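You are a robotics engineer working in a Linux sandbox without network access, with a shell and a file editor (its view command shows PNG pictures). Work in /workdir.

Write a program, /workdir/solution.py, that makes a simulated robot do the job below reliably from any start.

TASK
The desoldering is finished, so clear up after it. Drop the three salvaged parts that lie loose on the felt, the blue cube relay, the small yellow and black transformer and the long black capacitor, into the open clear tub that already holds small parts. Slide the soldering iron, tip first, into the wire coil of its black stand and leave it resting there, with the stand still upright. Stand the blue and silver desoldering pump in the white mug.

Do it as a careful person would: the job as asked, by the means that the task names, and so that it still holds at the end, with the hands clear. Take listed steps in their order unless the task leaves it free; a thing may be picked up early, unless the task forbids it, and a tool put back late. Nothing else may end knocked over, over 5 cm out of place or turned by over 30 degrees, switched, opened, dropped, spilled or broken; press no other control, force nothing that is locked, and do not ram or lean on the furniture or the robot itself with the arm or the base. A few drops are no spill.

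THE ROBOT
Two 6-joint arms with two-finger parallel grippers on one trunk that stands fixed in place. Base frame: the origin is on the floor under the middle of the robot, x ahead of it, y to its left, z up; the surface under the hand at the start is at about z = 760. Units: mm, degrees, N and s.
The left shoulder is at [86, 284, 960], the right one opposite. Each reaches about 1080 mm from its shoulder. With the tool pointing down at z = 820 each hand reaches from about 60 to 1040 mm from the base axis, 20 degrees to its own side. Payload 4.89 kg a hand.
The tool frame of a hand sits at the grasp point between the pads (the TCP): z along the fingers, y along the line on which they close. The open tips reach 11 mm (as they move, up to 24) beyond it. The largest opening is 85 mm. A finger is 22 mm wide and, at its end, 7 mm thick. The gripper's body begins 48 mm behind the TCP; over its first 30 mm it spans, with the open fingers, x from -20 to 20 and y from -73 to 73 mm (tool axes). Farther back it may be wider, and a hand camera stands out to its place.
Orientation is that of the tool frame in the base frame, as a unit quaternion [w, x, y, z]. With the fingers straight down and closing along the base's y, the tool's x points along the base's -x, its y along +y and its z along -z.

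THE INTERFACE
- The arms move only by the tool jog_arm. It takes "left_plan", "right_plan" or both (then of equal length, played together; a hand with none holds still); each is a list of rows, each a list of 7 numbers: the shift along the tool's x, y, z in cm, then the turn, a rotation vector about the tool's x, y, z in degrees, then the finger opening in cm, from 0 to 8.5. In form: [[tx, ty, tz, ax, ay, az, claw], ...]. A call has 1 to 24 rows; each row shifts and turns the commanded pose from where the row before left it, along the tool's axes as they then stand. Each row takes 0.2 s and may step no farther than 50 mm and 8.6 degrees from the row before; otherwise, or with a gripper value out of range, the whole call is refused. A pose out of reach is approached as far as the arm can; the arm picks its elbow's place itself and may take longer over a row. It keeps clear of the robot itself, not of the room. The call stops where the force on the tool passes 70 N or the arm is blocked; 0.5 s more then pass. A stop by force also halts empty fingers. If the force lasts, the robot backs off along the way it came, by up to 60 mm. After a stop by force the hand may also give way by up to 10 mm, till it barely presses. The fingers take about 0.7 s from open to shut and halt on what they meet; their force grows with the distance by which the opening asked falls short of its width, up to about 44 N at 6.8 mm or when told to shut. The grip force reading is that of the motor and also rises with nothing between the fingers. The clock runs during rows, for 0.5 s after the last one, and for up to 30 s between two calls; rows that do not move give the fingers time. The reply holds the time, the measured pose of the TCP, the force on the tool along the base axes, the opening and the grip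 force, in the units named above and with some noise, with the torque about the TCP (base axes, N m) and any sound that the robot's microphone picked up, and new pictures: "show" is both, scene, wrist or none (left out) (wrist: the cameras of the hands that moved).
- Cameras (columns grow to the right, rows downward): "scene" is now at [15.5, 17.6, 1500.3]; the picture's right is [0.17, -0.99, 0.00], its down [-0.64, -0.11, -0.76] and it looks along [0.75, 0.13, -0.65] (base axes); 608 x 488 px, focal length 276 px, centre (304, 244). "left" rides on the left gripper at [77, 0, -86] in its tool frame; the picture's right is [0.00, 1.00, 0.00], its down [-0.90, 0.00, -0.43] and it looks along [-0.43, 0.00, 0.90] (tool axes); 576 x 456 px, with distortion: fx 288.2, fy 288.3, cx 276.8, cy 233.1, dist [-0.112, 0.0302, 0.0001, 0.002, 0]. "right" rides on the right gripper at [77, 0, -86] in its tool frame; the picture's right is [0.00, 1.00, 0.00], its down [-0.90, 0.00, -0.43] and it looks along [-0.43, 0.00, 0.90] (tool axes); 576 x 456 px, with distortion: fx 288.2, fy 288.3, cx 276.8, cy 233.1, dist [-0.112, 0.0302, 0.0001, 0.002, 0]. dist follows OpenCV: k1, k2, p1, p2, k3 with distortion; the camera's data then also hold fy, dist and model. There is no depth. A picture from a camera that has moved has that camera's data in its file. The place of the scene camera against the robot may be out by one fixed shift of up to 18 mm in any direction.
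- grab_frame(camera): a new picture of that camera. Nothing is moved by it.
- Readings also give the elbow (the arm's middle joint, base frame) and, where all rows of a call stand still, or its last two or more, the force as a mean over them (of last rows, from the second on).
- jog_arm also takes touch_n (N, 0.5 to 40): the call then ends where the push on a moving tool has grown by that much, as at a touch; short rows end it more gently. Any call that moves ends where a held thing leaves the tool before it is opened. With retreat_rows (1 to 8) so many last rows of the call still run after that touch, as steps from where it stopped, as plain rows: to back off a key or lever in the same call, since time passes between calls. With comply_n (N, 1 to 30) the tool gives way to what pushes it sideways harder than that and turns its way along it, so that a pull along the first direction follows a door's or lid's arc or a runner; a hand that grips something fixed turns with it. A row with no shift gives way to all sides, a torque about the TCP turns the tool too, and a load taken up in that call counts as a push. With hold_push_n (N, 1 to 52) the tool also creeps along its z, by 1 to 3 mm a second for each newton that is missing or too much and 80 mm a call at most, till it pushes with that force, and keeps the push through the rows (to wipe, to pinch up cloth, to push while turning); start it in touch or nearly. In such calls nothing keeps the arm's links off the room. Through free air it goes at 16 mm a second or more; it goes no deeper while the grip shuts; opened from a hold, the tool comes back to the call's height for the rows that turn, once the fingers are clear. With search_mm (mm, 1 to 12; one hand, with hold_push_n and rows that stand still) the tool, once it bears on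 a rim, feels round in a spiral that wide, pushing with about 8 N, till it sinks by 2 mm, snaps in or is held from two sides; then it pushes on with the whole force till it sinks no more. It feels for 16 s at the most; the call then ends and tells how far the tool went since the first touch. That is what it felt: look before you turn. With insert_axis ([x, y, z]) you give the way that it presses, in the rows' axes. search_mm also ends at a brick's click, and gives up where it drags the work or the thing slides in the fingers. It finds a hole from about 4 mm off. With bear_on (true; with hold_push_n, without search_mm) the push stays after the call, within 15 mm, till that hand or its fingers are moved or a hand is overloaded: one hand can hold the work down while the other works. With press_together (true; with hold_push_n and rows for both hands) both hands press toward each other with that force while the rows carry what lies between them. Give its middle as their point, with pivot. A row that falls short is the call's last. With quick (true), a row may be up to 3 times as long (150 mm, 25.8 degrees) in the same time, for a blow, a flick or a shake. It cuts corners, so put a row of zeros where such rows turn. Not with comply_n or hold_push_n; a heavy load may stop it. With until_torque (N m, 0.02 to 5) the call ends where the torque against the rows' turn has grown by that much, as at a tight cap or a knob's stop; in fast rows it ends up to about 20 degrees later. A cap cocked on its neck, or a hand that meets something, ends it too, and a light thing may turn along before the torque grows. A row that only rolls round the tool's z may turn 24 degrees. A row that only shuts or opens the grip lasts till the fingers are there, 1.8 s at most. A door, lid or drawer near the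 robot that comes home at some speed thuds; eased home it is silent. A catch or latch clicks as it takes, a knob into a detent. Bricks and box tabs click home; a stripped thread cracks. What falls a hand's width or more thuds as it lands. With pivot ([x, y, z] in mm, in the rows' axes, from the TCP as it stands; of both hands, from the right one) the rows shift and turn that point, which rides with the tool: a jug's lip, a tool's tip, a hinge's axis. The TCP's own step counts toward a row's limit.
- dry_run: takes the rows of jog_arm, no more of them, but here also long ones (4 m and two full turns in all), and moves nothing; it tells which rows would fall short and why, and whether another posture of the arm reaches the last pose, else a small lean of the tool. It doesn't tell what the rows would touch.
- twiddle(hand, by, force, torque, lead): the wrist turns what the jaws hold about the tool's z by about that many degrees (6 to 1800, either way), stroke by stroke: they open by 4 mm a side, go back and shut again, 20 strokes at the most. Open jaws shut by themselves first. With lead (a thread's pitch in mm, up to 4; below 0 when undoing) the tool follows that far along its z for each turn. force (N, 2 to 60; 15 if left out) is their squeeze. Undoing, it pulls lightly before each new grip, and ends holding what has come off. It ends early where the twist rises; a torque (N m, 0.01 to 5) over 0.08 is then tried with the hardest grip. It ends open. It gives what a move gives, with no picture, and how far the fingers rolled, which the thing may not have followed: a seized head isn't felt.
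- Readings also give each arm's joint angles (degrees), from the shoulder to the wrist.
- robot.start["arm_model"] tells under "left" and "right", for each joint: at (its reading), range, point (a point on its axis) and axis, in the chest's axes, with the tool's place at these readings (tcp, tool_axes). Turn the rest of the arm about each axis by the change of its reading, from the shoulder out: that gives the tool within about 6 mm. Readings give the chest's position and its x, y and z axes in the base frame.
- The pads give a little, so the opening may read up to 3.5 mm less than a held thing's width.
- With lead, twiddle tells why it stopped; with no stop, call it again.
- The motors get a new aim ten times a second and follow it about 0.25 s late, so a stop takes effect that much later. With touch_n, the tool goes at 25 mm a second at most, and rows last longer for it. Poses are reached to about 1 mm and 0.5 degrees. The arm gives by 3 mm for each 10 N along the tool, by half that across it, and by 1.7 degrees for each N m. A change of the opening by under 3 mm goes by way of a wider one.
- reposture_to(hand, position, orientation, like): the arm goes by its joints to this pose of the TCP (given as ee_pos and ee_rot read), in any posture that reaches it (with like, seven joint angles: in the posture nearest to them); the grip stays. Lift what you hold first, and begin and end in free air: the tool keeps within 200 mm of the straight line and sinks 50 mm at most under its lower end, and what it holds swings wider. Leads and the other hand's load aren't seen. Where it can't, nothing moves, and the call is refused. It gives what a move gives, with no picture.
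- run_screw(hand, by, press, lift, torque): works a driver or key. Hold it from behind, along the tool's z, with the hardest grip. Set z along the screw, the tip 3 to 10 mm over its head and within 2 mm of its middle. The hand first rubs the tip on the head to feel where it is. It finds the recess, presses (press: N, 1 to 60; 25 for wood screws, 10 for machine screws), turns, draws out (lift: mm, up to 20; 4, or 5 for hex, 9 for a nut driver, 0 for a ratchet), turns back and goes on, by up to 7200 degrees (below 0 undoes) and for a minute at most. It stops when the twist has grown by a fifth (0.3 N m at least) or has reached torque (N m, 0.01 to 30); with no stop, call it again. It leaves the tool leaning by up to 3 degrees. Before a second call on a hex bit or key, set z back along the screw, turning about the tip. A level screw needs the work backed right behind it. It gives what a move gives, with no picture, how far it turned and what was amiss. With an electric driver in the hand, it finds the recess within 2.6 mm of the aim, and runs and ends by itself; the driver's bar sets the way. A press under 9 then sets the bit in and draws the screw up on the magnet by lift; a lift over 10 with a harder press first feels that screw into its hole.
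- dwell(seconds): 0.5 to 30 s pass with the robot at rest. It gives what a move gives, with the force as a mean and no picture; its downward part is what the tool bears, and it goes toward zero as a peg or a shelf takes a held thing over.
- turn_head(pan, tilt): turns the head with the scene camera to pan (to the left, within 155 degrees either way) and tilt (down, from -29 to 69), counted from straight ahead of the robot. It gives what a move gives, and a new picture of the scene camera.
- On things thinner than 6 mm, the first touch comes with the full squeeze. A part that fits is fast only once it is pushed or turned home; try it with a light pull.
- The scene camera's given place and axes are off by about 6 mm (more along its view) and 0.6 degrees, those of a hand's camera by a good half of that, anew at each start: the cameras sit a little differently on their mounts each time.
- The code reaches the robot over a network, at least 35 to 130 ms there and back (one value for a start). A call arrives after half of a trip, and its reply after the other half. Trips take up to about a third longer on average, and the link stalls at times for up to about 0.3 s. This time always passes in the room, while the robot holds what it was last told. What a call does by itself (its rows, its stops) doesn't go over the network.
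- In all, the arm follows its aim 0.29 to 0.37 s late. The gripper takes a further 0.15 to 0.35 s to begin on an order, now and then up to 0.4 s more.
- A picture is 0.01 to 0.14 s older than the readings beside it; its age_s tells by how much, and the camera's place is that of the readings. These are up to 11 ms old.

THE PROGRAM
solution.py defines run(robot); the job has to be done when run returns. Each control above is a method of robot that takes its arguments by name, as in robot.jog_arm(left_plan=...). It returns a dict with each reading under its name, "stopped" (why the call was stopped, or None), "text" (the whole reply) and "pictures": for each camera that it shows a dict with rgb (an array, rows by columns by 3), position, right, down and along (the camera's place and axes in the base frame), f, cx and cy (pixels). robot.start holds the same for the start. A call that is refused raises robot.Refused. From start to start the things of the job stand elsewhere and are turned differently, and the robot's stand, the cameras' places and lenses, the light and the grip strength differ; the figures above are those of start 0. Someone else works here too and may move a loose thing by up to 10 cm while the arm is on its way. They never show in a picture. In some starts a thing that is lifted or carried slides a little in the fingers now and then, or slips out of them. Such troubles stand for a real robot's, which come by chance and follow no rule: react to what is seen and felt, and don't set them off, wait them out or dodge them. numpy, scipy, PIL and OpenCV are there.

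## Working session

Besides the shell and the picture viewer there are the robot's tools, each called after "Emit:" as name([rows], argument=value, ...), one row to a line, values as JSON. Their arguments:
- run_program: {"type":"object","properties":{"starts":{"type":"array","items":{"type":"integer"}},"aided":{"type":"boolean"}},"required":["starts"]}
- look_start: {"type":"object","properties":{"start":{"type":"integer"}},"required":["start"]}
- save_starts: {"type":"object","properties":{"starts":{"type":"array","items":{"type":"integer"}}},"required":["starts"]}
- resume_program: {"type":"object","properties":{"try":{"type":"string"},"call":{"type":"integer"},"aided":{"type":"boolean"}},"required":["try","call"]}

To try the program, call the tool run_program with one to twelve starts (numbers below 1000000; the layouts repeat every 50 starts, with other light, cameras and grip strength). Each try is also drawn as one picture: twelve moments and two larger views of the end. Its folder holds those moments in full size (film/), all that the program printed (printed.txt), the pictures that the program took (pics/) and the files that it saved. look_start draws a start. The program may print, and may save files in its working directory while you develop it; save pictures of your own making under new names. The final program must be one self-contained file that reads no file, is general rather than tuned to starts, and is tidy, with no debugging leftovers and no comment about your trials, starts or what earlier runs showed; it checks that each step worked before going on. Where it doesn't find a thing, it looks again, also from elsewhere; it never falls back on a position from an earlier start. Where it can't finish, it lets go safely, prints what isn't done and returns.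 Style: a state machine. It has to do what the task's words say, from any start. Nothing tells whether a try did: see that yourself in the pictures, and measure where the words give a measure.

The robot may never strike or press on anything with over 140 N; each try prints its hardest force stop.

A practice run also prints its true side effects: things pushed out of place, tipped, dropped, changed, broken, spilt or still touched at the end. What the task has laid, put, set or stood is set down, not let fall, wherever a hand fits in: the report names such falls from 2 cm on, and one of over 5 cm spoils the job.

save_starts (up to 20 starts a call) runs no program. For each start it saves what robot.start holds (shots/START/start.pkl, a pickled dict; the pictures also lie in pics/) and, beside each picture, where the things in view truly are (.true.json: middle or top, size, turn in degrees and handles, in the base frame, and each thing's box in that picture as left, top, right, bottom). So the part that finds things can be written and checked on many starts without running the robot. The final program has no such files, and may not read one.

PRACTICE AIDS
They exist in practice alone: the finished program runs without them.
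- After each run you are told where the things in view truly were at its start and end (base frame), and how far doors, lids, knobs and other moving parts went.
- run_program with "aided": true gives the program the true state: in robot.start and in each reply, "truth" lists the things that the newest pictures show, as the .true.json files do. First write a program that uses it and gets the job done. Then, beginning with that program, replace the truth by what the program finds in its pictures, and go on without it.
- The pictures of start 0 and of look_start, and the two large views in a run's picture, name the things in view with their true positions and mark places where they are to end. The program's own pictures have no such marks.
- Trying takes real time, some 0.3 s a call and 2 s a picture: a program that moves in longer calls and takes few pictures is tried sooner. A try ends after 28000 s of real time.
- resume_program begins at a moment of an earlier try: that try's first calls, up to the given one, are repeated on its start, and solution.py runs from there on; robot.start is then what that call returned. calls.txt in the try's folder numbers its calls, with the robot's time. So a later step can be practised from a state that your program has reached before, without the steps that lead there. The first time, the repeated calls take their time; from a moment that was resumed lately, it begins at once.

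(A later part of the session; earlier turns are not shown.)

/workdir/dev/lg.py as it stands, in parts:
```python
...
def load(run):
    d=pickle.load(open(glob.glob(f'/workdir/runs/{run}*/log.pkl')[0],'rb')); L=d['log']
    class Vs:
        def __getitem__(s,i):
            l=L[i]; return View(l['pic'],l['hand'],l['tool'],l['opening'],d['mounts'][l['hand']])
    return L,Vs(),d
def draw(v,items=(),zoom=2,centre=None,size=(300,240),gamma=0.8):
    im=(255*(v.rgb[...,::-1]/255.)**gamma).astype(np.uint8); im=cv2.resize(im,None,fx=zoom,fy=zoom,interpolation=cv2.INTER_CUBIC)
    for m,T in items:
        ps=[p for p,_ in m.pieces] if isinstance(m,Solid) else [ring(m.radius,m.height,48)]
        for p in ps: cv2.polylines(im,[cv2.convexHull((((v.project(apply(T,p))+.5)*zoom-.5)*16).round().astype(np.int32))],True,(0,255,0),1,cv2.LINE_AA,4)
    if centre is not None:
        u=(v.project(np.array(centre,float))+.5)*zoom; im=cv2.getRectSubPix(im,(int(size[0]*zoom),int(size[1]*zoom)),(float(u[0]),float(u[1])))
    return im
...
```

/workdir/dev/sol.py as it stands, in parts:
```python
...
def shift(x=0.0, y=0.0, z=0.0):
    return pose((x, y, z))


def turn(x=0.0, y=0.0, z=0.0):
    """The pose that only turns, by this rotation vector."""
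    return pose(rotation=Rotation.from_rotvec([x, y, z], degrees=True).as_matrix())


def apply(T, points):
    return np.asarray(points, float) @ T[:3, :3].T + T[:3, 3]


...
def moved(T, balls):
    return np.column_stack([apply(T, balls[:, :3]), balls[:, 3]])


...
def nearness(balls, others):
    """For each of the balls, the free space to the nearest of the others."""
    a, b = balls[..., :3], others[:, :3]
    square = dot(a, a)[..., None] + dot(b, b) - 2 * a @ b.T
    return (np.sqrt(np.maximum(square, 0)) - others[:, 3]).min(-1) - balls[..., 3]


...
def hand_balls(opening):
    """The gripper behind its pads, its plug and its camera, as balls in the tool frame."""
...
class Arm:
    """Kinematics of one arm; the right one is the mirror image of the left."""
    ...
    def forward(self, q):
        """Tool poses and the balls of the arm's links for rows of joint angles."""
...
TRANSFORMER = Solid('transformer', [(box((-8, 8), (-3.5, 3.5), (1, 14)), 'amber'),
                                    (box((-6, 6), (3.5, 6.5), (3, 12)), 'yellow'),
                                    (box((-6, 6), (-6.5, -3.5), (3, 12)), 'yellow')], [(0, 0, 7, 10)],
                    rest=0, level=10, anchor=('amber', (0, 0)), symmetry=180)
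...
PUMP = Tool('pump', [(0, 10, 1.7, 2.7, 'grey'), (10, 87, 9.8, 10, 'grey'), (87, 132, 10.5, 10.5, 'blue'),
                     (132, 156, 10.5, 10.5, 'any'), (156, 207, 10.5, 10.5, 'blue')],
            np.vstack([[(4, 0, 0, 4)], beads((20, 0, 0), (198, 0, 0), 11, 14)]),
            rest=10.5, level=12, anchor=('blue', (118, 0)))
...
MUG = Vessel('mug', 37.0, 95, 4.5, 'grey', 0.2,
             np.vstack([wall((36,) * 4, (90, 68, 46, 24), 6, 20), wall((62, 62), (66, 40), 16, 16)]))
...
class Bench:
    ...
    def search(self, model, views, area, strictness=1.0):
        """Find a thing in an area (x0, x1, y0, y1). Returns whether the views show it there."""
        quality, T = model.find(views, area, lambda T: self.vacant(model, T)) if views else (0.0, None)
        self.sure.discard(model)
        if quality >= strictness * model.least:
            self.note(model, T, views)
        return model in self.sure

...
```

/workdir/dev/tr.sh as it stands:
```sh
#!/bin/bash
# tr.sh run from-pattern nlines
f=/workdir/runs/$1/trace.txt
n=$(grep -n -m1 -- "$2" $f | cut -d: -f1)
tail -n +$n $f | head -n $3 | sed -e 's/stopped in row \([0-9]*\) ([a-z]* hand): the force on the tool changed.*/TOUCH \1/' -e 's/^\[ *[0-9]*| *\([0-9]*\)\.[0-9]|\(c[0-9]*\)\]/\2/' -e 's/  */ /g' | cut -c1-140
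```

View /workdir/runs/047_start269/film.png

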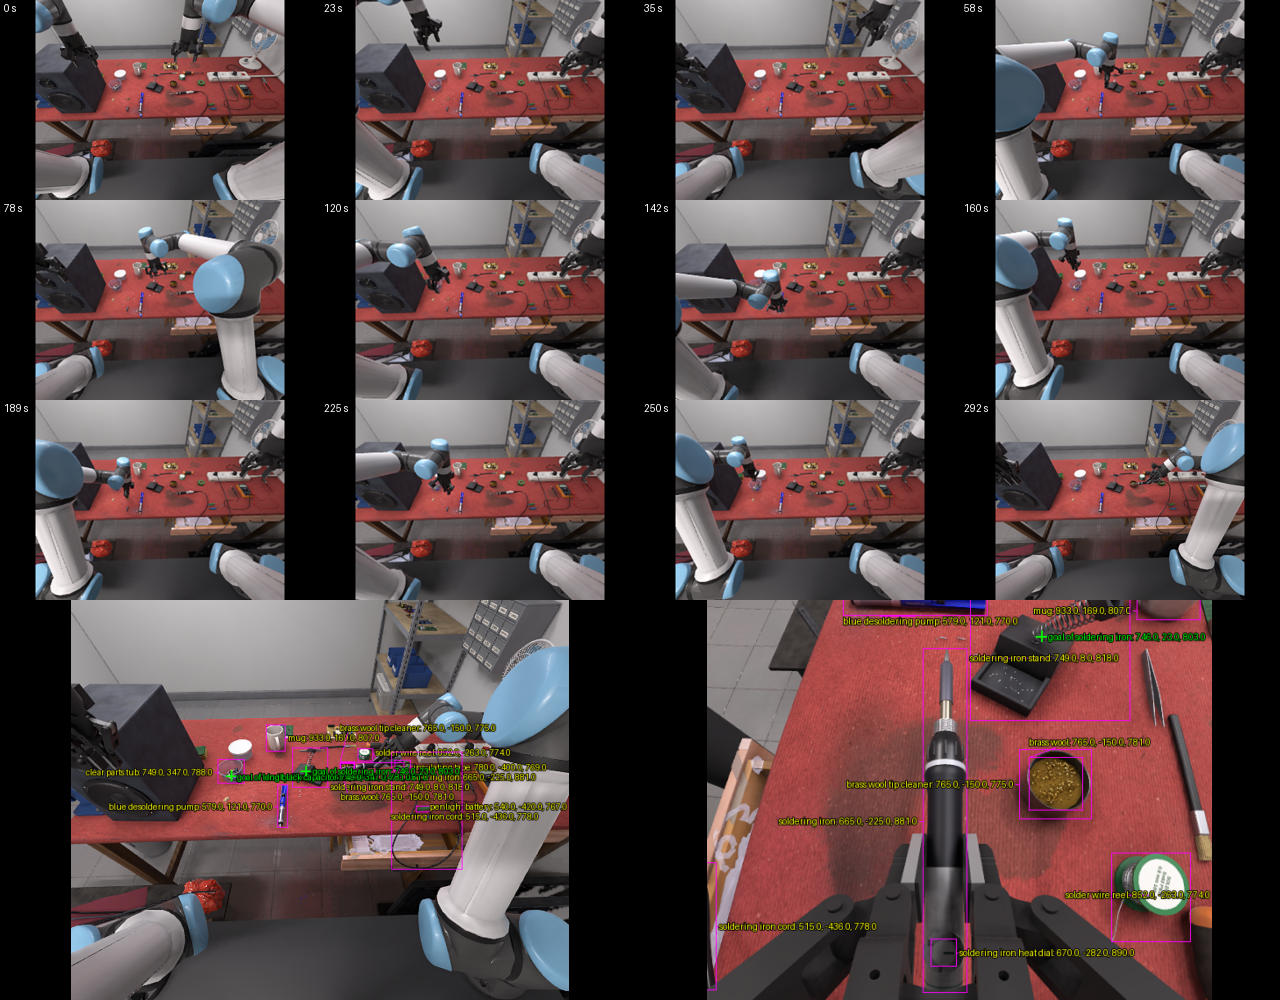

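```bash
cd /workdir && cat dev/lg.py; python - <<'E'
import pickle,numpy as np
L=pickle.load(open('runs/047_start269/log.pkl','rb'))
last=None
for l in L['log']:
    for t in l['truth'] or []:
        if 'speaker' in t['name']:
            s=(tuple(np.round(t.get('centre',t.get('top')))),t.get('yaw'),t.get('size'))
            if s!=last: print(l['call'],t['name'],s); last=s
E
```

```text
from sol import *
import pickle,sys,glob; from mont import mont
np.set_printoptions(precision=1,suppress=True,linewidth=200)
def load(run):
    d=pickle.load(open(glob.glob(f'/workdir/runs/{run}*/log.pkl')[0],'rb')); L=d['log']
    class Vs:
        def __getitem__(s,i):
            l=L[i]; return View(l['pic'],l['hand'],l['tool'],l['opening'],d['mounts'][l['hand']])
    return L,Vs(),d
def draw(v,items=(),zoom=2,centre=None,size=(300,240),gamma=0.8):
    im=(255*(v.rgb[...,::-1]/255.)**gamma).astype(np.uint8); im=cv2.resize(im,None,fx=zoom,fy=zoom,interpolation=cv2.INTER_CUBIC)
    for m,T in items:
        ps=[p for p,_ in m.pieces] if isinstance(m,Solid) else [ring(m.radius,m.height,48)]
        for p in ps: cv2.polylines(im,[cv2.convexHull((((v.project(apply(T,p))+.5)*zoom-.5)*16).round().astype(np.int32))],True,(0,255,0),1,cv2.LINE_AA,4)
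    if centre is not None:
        u=(v.project(np.array(centre,float))+.5)*zoom; im=cv2.getRectSubPix(im,(int(size[0]*zoom),int(size[1]*zoom)),(float(u[0]),float(u[1])))
    return im
def idx(L): return [(i,l['call'],l['tag'],l['chore'],l['hand']) for i,l in enumerate(L)]
3 black speaker cabinet ((np.float64(661.0), np.float64(578.0), np.float64(945.0)), -90.0, [250.0, 327.0, 370.0])
```

```bash
cd /workdir && ls runs/047_start269/film; python - <<'E'
import pickle,numpy as np
np.set_printoptions(precision=1,suppress=True,linewidth=200)
L=pickle.load(open('runs/047_start269/log.pkl','rb'))
print([l['call'] for l in L['log'] if any('speaker' in t['name'] for t in l['truth'] or [])])
for j in L['jog']:
    if np.abs(j['f']).max()>1.6 or j['stopped']: print(j['call'],j['hand'],np.array(j['pos']),j['f'],j['stopped'])
print(L['jog'][50]['text'][:1500])
E
```

```text
00_0s.png
01_23s.png
02_35s.png
03_58s.png
04_78s.png
05_120s.png
06_142s.png
07_160s.png
08_189s.png
09_225s.png
10_250s.png
11_292s.png
[3, 4, 6, 8, 14, 18, 21]
time_s: 195.2
left_ee_pos: [620.1, 226.6, 846.1]
left_ee_rot: [-0.046, 0.713, 0.697, 0.052]
left_contact_force: [0.4, -0.9, 0.7]
left_ft_torque: [0.05, -0.02, 0.01]
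left_width: 13.3
left_grip_force: 23.1
left_joint angles: [9.3, 26.3, 0.0, 104.1, 129.7, 98.0, -82.0]
left_elbow: [243.2, 382.4, 1341.9]
right_ee_pos: [377.9, -401.2, 1183.6]
right_ee_rot: [0.0, 0.001, 1.0, 0.001]
right_contact_force: [0.3, 0.1, 0.1]
right_ft_torque: [-0.01, 0.01, 0.0]
right_width: 85.2
right_grip_force: 0.1
right_joint angles: [-21.6, -27.1, 0.0, 104.2, 77.1, 89.9, -21.5]
right_elbow: [-119.3, -341.7, 1340.7]
left joints allow a turn about the tool's z of: [90.0, -250.0]
chest position: [0.0, 0.1, 960.0]
chest axes: [[1.0, 0.0, -0.0001], [0.0, 1.0, 0.0], [0.0001, 0.0, 1.0]]
head pan, tilt: [-2.2, 50.3]
hardest press of base, trunk or arm so far: 31 N
```

```bash
cd /workdir && cat > dev/press.py <<'E'
import pickle,numpy as np,sys,glob,re
np.set_printoptions(precision=1,suppress=True,linewidth=200)
for d in sorted(glob.glob(f'/workdir/runs/{sys.argv[1]}/log.pkl')):
    try: L=pickle.load(open(d,'rb'))
    except Exception as e: continue
    last=None
    for j in L['jog']:
        m=re.search(r'hardest press.*',j['text']); m=m and m.group(0)
        if m!=last: print(d.split('/')[-2],j['call'],j['hand'],np.array(j['pos']),np.array(j['q']),m); last=m
E
python dev/press.py '04[4-7]*'
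```

```text
047_start269 50 left [718.5 321.1 897.1] [ -3.   29.5   0.   89.8 119.8  90.4  21.1] hardest press of base, trunk or arm so far: 31 N
```

```bash
cd /workdir; python dev/press.py '0[34]*' | head -20; cat runs/047_start255/printed.txt; dev/tr.sh 047_start255 "OVERLOOK pump" 200 | grep -v "track\|set_claw\|0.00 None" | cut -c1-130
```

```text
047_start269 50 left [718.5 321.1 897.1] [ -3.   29.5   0.   89.8 119.8  90.4  21.1] hardest press of base, trunk or arm so far: 31 N
align: the pump is not in line with the mug
align: the pump is not in line with the mug
align: the pump is not in line with the mug
align: the pump is not in line with the mug
relocate: the mug was not found
relocate: the mug was not found
relocate: the mug was not found
Not done: the desoldering pump into the mug
c163 OVERLOOK pump
c163 best_grip right [604.3 20.2 788.7] yaw 179 pitch 24 roll 0
c165 gaze right True [ 20.1 -28.7 331.6]
c166 find stand 0.87 [737.3 -86.6 63.9] err [ 0.4 -0.8 -179.1] tilt 0
c166 find tub 0.64 [731. 116. 0.] err [0. 0. 0.] tilt 0
c166 APPROACH pump
c166 best_grip right [604.3 20.2 788.7] yaw 179 pitch 24 roll 0
c170 find tub 0.09 [622. 78. 0.] err [-109. -38. 0.] tilt 0
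c170 best_grip right [604.8 20.2 788.7] yaw 179 pitch 24 roll 0
c171 GRASP pump
c174 jog right [606.9 22. 788.3] F [ 0.2 -0.1 -0.7] w 36.6 
c178 CARRY pump
c182 carry seat [940.5 93.7 897.8] z [ 8.1 0. -5.9]
c182 ALIGN pump
c182 gaze left False False
c182 gaze left False False
c182 gaze left False False
c182 gaze left False False
c182 !! Trouble('the pump is not in line with the mug')
c182 RECOVER pump
c182 RELOCATE pump
c182 gaze left False False
c182 gaze left False False
c182 gaze left False False
c184 gaze right True [-85.1 15. 322.4]
c185 find mug 0.35 [934. 94. 0.] err [-0.1 0.3 -0. ] tilt 0
c185 CARRY pump
c188 carry seat [942.5 93.7 897.8] z [ 8.1 0. -5.9]
c188 ALIGN pump
c188 gaze left False False
c188 gaze left False False
c188 gaze left False False
c188 gaze left False False
c188 !! Trouble('the pump is not in line with the mug')
c188 RECOVER pump
c188 RELOCATE pump
c188 gaze left False False
c188 gaze left False False
c188 gaze left False False
c190 gaze right True [-85.8 14.7 323. ]
c191 find mug 0.36 [932. 94. 0.] err [-2.1 0.3 -0. ] tilt 0
c191 CARRY pump
c194 carry seat [940.5 93.7 897.8] z [ 8.1 0. -5.9]
c194 ALIGN pump
c194 gaze left False False
c194 gaze left False False
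c194 gaze left False False
c194 gaze left False False
c194 !! Trouble('the pump is not in line with the mug')
c194 RECOVER pump
c194 RELOCATE pump
c194 gaze left False False
c194 gaze left False False
c194 gaze left False False
c196 gaze right True [-87.8 15.8 321.6]
c197 find mug 0.35 [934. 94. 0.] err [-0.1 0.3 -0. ] tilt 0
c197 CARRY pump
c200 carry seat [942.5 93.7 897.8] z [ 8.1 0. -5.9]
c200 ALIGN pump
c200 gaze left False False
c200 gaze left False False
c200 gaze left False False
c200 gaze left False False
c200 !! Trouble('the pump is not in line with the mug')
c200 RECOVER pump
c200 SET_DOWN pump
c205 jog right [607. 19. 819.2] F [ 0.7 0.3 -0.8] w 21.2 TOUCH 6
c208 RELOCATE pump
c211 gaze right True [-80.8 -30.5 318.8]
c213 gaze right True [-81.5 -29.5 320.2]
c215 gaze right True [-86.8 14.4 321.5]
c219 gaze left True [-18. 27.3 327. ]
c221 gaze left True [-45.7 -92.8 308.6]
c224 gaze left True [-81.8 55.6 311. ]
c226 gaze left True [ 61.9 -73. 333.8]
c228 gaze left True [ 62.1 -69.5 331.6]
c230 gaze left True [ 96.3 -56.5 332.3]
c232 gaze left True [ 55.3 -88.8 328.8]
c236 gaze right True [ 86.8 -52.4 338.4]
c238 gaze right True [ 84.6 -54.9 334. ]
c241 gaze right True [ 64.6 -75.8 338.3]
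c243 gaze right True [ -83.8 -121.3 320.2]
c244 !! Trouble('the mug was not found')
c244 RECOVER pump
c245 RELOCATE pump
c248 gaze right True [-87. 14.9 318.4]
c250 gaze right True [-83.6 -28.6 320.9]
c252 gaze right True [-85.6 14.4 320.2]
c256 gaze left True [-17.8 25.5 327.5]
c258 gaze left True [-42.4 -93.3 309.9]
c261 gaze left True [-83.1 56.7 311.6]
c263 gaze left True [ -0.6 106.2 331.2]
c265 gaze left True [-92.7 15.3 333.3]
c268 gaze left True [-16.4 -31.7 344.6]
c270 gaze left True [ 4.9 102. 332.6]
c276 gaze right True [-12.9 98. 335.3]
c278 gaze right True [-20.7 96.2 338.7]
c280 gaze right True [-44.3 91.7 339.1]
c283 gaze right True [ -7.9 162.7 311.6]
c284 !! Trouble('the mug was not found')
c284 RECOVER pump
c285 RELOCATE pump
c286 gaze right True [-85.4 17.9 317.2]
c288 gaze right True [-83.3 -29.8 322.1]
c290 gaze right True [-83.9 14.6 321. ]
c294 gaze left True [-17.4 23.8 323.8]
c296 gaze left True [-49.2 -89.8 311.4]
c299 gaze left True [-79.2 56. 310.7]
c301 gaze left True [-55.3 -86.7 327.7]
c303 gaze left True [-55. -85.5 332.7]
c305 gaze left True [-52.7 -86.9 329.9]
c307 gaze left True [-53.4 -93.1 331.6]
c312 gaze right True [-56.7 -85.3 339.1]
c314 gaze right True [-53. -86.7 332.9]
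c316 gaze right True [-53.5 -96.3 334.3]
c318 gaze right True [ -90.1 -139.9 309.1]
c319 !! Trouble('the mug was not found')
c319 RECOVER pump
c320 INSPECT pump
c321 gaze right True [-47. 25.4 397.2]
c322 fit_free iron 0.85 moved [1.8 0.4] elev 50 err [-1. 0.5 0. 0.8] tilt 52
c322 resting True
c322 FINISH iron
c324 END
```

```bash
cd /workdir && python - <<'E'
import pickle,numpy as np
np.set_printoptions(precision=1,suppress=True,linewidth=200)
L=pickle.load(open('runs/047_start255/log.pkl','rb'))
last=None
for l in L['log']:
    for t in l['truth'] or []:
        if t['name']=='mug':
            s=(tuple(map(int,t['centre'])),t.get('yaw'),t.get('tilt'))
            if s!=last: print(l['call'],s); last=s
for j in L['jog']:
    if 196<j['call']<212: print(j['call'],j['hand'],len(j['rows']),np.array(j['pos']),np.array(j['q']),j['f'],j['w'],j['stopped'])
E
ls runs/047_start255/film
```

```text
3 ((917, 102, 807), 154.0, 0)
208 ((853, 71, 791), 108.0, 89)
198 right 16 [ 887.4   74.  1010.7] [ 25.5  57.5   0.   36.7 126.  100.6  97.5] [-0.6 -0.6 -1.2] 21.2 None
199 right 15 [ 942.7   93.3 1023.2] [ 27.8  67.7   0.   27.  144.8 112.1  17.4] [-0.2  0.  -0.2] 21.2 None
200 right 1 [ 941.4   94.1 1009.9] [ 27.8  67.9   0.   28.4 146.5 112.2  17.5] [ 0.3 -0.5 -0.8] 21.2 None
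201 right 1 [ 942.3   95.  1025.4] [ 27.9  67.7   0.   26.4 144.3 112.2  17.6] [0.  0.2 0. ] 21.2 None
202 right 15 [788.7  64.1 925.4] [ 25.7  53.9   0.   45.1 107.9  93.2  20.5] [0.1 0.3 0.4] 21.2 None
203 right 14 [605.4  16.3 922.8] [24.  43.5  0.  59.4 80.4 79.9 23.1] [ 0.6 -0.2 -0.6] 21.2 None
204 right 6 [605.9  20.1 837.6] [24.3 47.8  0.  64.7 90.1 79.8 23.4] [-0.2  0.  -0.5] 21.2 None
205 right 13 [607.   19.  819.2] [24.2 48.9  0.  65.5 92.  79.9 23.3] [ 0.7  0.3 -0.8] 21.2 stopped in row 6 (right hand): the force on the tool changed by as much as was asked; the commanded pose now lies on the row's line, as far along as the tool got
206 right 2 [607.1  18.9 820. ] [24.2 48.8  0.  65.4 91.8 79.9 23.3] [-1.  -0.1 -0.3] 42.2 None
207 right 4 [631.1  16.6 876.9] [23.3 48.6  0.  57.  83.1 80.2 22.5] [ 0.4 -0.4  0.5] 42.2 None
209 right 2 [631.1  16.8 876.8] [23.3 48.6  0.  57.  83.  80.2 22.5] [ 0.2 -0.5 -0.7] 85.3 None
210 right 1 [631.7  17.8 908.9] [23.4 47.5  0.  54.2 79.2 80.2 22.5] [-0.5  0.5 -0.5] 85.3 None
211 right 15 [ 872.8   14.4 1007.1] [ 17.2  53.2   0.   39.  111.4  80.4 110.9] [ 0.   0.3 -0.1] 85.3 None
00_0s.png
01_29s.png
02_59s.png
03_82s.png
04_138s.png
05_175s.png
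06_235s.png
07_291s.png
08_366s.png
09_456s.png
10_570s.png
11_674s.png
```

```bash
cd /workdir/dev && cat > t40.py <<'E'
from lg import *
L,V,d=load('047_start255')
for l in L:
    if l['call'] in (174,185,191,197,208):
        t=[t for t in l['truth'] if 'pump' in t['name'] and 'centre' in t]
        if l['hold'] is not None:
            P=l['tool']@l['hold']; print(l['call'],apply(P,(104,0,0)),P[:3,0],[(x['name'],x['centre'],x['yaw'],x.get('tilt')) for x in t]); hold=l['hold']
J={j['call']:j for j in d['jog']}
arm=Arm('right'); mug=moved(shift(934,94,760),MUG.balls)
T=arm.forward(np.delete(np.array(J[201]['q']),2)[None])[0][0]
for c in (202,203):
  for r in J[c]['rows']:
    T=T@shift(*np.array(r[:3])*10)@turn(*r[3:6]); b=moved(T@hold,PUMP.balls)
    print(c,T[:3,3],b[0,:3],round(nearness(b,mug).min(),1),round(nearness(moved(T,hand_balls(21)),mug).min(),1))
E
python t40.py
```

```text
Traceback (most recent call last):
  File "/workdir/dev/t40.py", line 7, in <module>
    P=l['tool']@l['hold']; print(l['call'],apply(P,(104,0,0)),P[:3,0],[(x['name'],x['centre'],x['yaw'],x.get('tilt')) for x in t]); hold=l['hold']
                                                                                              ~^^^^^^^
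KeyError: 'yaw'
```

```bash
cd /workdir/dev && sed -i "s/x\['yaw'\]/x.get('yaw')/" t40.py && python t40.py
```

```text
185 [856.3  70.6 989.5] [-0.6 -0.8  0.1] [('blue desoldering pump', [857.0, 70.0, 986.0], -129.0, 22), ('desoldering pump plunger', [836.0, 45.0, 999.0], None, None), ('desoldering pump release button', [860.0, 79.0, 997.0], None, None)]
191 [856.5  70.5 989.9] [-0.6 -0.8  0.2] [('blue desoldering pump', [857.0, 70.0, 985.0], -130.0, 27), ('desoldering pump plunger', [837.0, 46.0, 1001.0], None, None), ('desoldering pump release button', [861.0, 80.0, 995.0], None, None)]
197 [853.7  71.8 988.6] [-0.6 -0.8  0.1] [('blue desoldering pump', [855.0, 71.0, 984.0], -131.0, 30), ('desoldering pump plunger', [834.0, 49.0, 1002.0], None, None), ('desoldering pump release button', [859.0, 82.0, 994.0], None, None)]
202 [ 932.9   94.8 1013.3] [915.5  93.3 888.3] 32.2 150.7
202 [ 922.1   93.7 1000.2] [894.9  90.8 877. ] 17.4 137.7
202 [909.4  91.8 987.5] [872.4  87.6 867. ] 20.0 125.5
202 [894.8  89.2 975.5] [848.2  83.9 858.3] 21.4 115.0
202 [886.9  87.7 969.7] [835.6  81.8 854.6] 24.7 110.8
202 [878.5  85.9 964.2] [822.6  79.6 851.3] 30.2 107.5
202 [869.7  84.1 958.9] [809.2  77.4 848.4] 38.6 105.1
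202 [860.5  82.  953.8] [795.6  75.  845.9] 46.7 104.0
202 [851.   79.9 949.1] [781.6  72.5 843.9] 54.5 103.7
202 [841.   77.6 944.6] [767.4  70.  842.4] 61.7 103.6
202 [830.7  75.1 940.3] [752.9  67.4 841.4] 68.5 105.1
202 [820.1  72.6 936.5] [738.2  64.8 840.8] 74.5 105.4
202 [809.1  70.  932.9] [723.3  62.2 840.8] 79.9 106.7
202 [797.8  67.2 929.6] [708.2  59.5 841.2] 84.6 109.4
202 [786.3  64.4 926.7] [693.   56.8 842.1] 88.5 113.5
203 [774.4  61.5 924.2] [677.7  54.1 843.6] 91.6 119.0
203 [762.3  58.6 922. ] [662.3  51.4 845.5] 93.9 125.6
203 [750.   55.6 920.2] [646.8  48.8 848. ] 95.5 133.4
203 [737.5  52.5 918.8] [631.3  46.2 851. ] 98.1 142.1
203 [724.7  49.4 917.8] [615.8  43.6 854.5] 102.6 151.7
203 [711.9  46.3 917.1] [600.3  41.1 858.4] 108.6 162.0
203 [698.8  43.1 916.9] [584.9  38.7 862.9] 116.2 173.0
203 [685.6  40.  917. ] [569.5  36.3 867.9] 125.1 184.5
203 [672.3  36.8 917.5] [554.2  34.  873.3] 135.1 195.5
203 [659.   33.7 918.4] [539.1  31.8 879.2] 146.1 201.2
203 [645.5  30.5 919.8] [524.1  29.8 885.5] 157.9 207.6
203 [632.   27.4 921.5] [509.3  27.8 892.3] 170.4 214.5
203 [618.5  24.3 923.5] [494.7  26.  899.5] 183.4 222.0
203 [605.   21.3 926. ] [480.3  24.3 907.2] 196.9 229.9
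```

```bash
cd /workdir && cat runs/047_start258/printed.txt; dev/tr.sh 047_start258 "OVERLOOK transformer" 200 | grep -v "track\|set_claw\|0.00 None\|gaze" | cut -c1-130 | head -40; python - <<'E'
import pickle,numpy as np
L=pickle.load(open('runs/047_start258/log.pkl','rb'))
last=None
for l in L['log']:
    for t in l['truth'] or []:
        if 'transformer' in t['name']:
            s=(tuple(map(int,t['centre'])),t.get('yaw'),t.get('tilt'))
            if s!=last: print(l['call'],s); last=s
E
```

```text
carry: the relay is not in the hand
carry: the transformer is not in the hand
relocate: the transformer was not found
relocate: the transformer was not found
relocate: the transformer was not found
relocate: the transformer was not found
relocate: the transformer was not found
relocate: the transformer was not found
carry: the capacitor is not in the hand
c90 OVERLOOK transformer
c90 best_grip right [569.6 180.5 786.5] yaw -179 pitch 0 roll 0
c94 find mug 0.60 [684. 173. 0.] err [ 0.6 -0.2 0. ] tilt 0
c94 find tub 0.47 [673. 309. 0.] err [ 0. 1. -0.] tilt 0
c94 APPROACH transformer
c94 best_grip right [569.6 180.5 786.5] yaw -179 pitch 0 roll 0
c98 best_grip right [569.9 180. 786.5] yaw -179 pitch 0 roll 0
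c99 GRASP transformer
c102 jog right [570.2 179.9 785.6] F [ 0.3 0.6 -0.1] w 30.9 
c108 DROP [621.2 242.2 897. ]
c109 jog right [621.3 242.1 897.1] F [0.3 0.2 1. ] w 26.2 heard: thud
c110 RECOVER transformer
c112 RELOCATE transformer
c115 find transformer 0.16 [575.8 299.9 7.5] err [-0.2 1.9 -3.5] tilt 90
c118 find transformer 0.18 [ 575.6 300.4 -176.3] err [-0.4 2.4 -7.3] tilt 90
c121 find transformer 0.18 [575.8 298.9 174.4] err [ -0.2 0.9 -16.6] tilt 90
c128 find transformer 0.18 [575.8 298.9 174.4] err [ -0.2 0.9 -16.6] tilt 90
c130 find transformer 0.18 [575.8 298.9 -5.6] err [ -0.2 0.9 -16.6] tilt 90
c133 find transformer 0.18 [575.3 298.9 -9.8] err [ -0.7 0.9 -20.8] tilt 90
c155 find transformer 0.19 [575.5 299.2 14.5] err [-0.5 1.2 3.5] tilt 90
c155 !! Trouble('the transformer was not found')
c155 RECOVER transformer
c156 RELOCATE transformer
c158 find transformer 0.15 [ 575.6 300.4 -176.3] err [-0.4 2.4 -7.3] tilt 90
c161 find transformer 0.17 [ 575.6 300.4 -176.3] err [-0.4 2.4 -7.3] tilt 90
c164 find transformer 0.18 [575.8 299.6 -5.2] err [ -0.2 1.6 -16.2] tilt 90
c171 find transformer 0.18 [575.8 299.8 174.4] err [ -0.2 1.8 -16.6] tilt 90
c173 find transformer 0.18 [575.8 299.6 -5.2] err [ -0.2 1.6 -16.2] tilt 90
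c176 find transformer 0.19 [575.8 299. -12.2] err [ -0.2 1. -23.2] tilt 90
c196 find transformer 0.18 [576. 298.9 168.8] err [ 0. 0.9 -22.2] tilt 90
c196 !! Trouble('the transformer was not found')
c196 RECOVER transformer
c197 RELOCATE transformer
c199 find transformer 0.22 [576.2 299.1 10.5] err [ 0.2 1.1 -0.5] tilt 90
c201 find transformer 0.19 [576.1 299.9 11.2] err [0.1 1.9 0.2] tilt 90
c204 find transformer 0.19 [575.9 299.1 -2.8] err [ -0.1 1.1 -13.8] tilt 90
c211 find transformer 0.19 [576.1 299.4 174.4] err [ 0.1 1.4 -16.6] tilt 90
c213 find transformer 0.19 [575.9 299.1 -2.8] err [ -0.1 1.1 -13.8] tilt 90
c216 find transformer 0.20 [576.1 298.9 -7.5] err [ 0.1 0.9 -18.5] tilt 90
c233 find transformer 0.20 [ 575. 300. -176.3] err [-1. 2. -7.3] tilt 90
3 ((570, 180, 768), -90.0, 4)
115 ((576, 298, 770), -169.0, 90)
```

```bash
cd /workdir && for r in 250 270; do dev/tr.sh 047_start$r "SWEEP" 5; done; cat dev/crop.py; python - <<'E'
import sys; sys.path.insert(0,'dev')
from lg import *
L,V,d=load('047_start258')
ims=[]
for i,l in enumerate(L):
    if l['call'] in (115,118,121,199):
        v=V[i]; T=shift(576,299,760)@turn(z=10)
        ims.append(draw(v,[],zoom=6,centre=(576,298,770),size=(50,50)))
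        ims.append(draw(v,[(TRANSFORMER,T)],zoom=6,centre=(576,298,770),size=(50,50)))
cv2.imwrite('view/a.png',np.vstack([np.hstack(ims[0::2]),np.hstack(ims[1::2])]))
E
```

```text
c266 SWEEP 8
c266 find relay 0.18 [ 499.6 -423.7 72.7] err [-232.4 -638.7 -18.3] tilt 11
c266 find transformer 0.13 [ 933.5 -198.5 94.9] err [ 235.5 -411.5 -68.1] tilt 90
c266 find capacitor 0.33 [ 932.5 -167.5 94.5] err [ 224.5 -365.5 -16.5] tilt 111
c266 INSPECT pump
c311 SWEEP 8
c311 find relay 0.25 [388.4 83.7 50.4] err [-294.6 230.7 39.4] tilt 90
c311 find transformer 0.19 [467.9 350.8 120.5] err [-191.1 505.8 5.5] tilt 90
c311 find capacitor 0.31 [474. 212. 90.] err [-193. 382. 28.] tilt 105
c311 INSPECT pump
from lg import *
# crop.py run name half call... : crops around a thing's true centre
r,name,half=sys.argv[1:4]; half=int(half); L,V,d=load(r); ims=[];lab=[]
c=[]
for l,v in zip(L,V):
    for t in l['truth'] or []:
        if t['name']==name and (not sys.argv[4:] or str(l['call']) in sys.argv[4:]): c.append((np.linalg.norm(v.eye-t['centre']),l['call'],v,np.array(t['centre'])))
for dist,call,v,p in sorted(sorted(c,key=lambda x:x[0])[:8],key=lambda x:x[1]):
    h=int(half*288/dist); u=v.project(p)
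    im=cv2.getRectSubPix(v.rgb[...,::-1].copy(),(2*h,2*h),tuple(map(float,u))); ims.append(cv2.resize(im,(340,340),interpolation=cv2.INTER_CUBIC)); lab.append(f'c{call}')
mont(ims,'../view/a.png',4,labels=lab)
```

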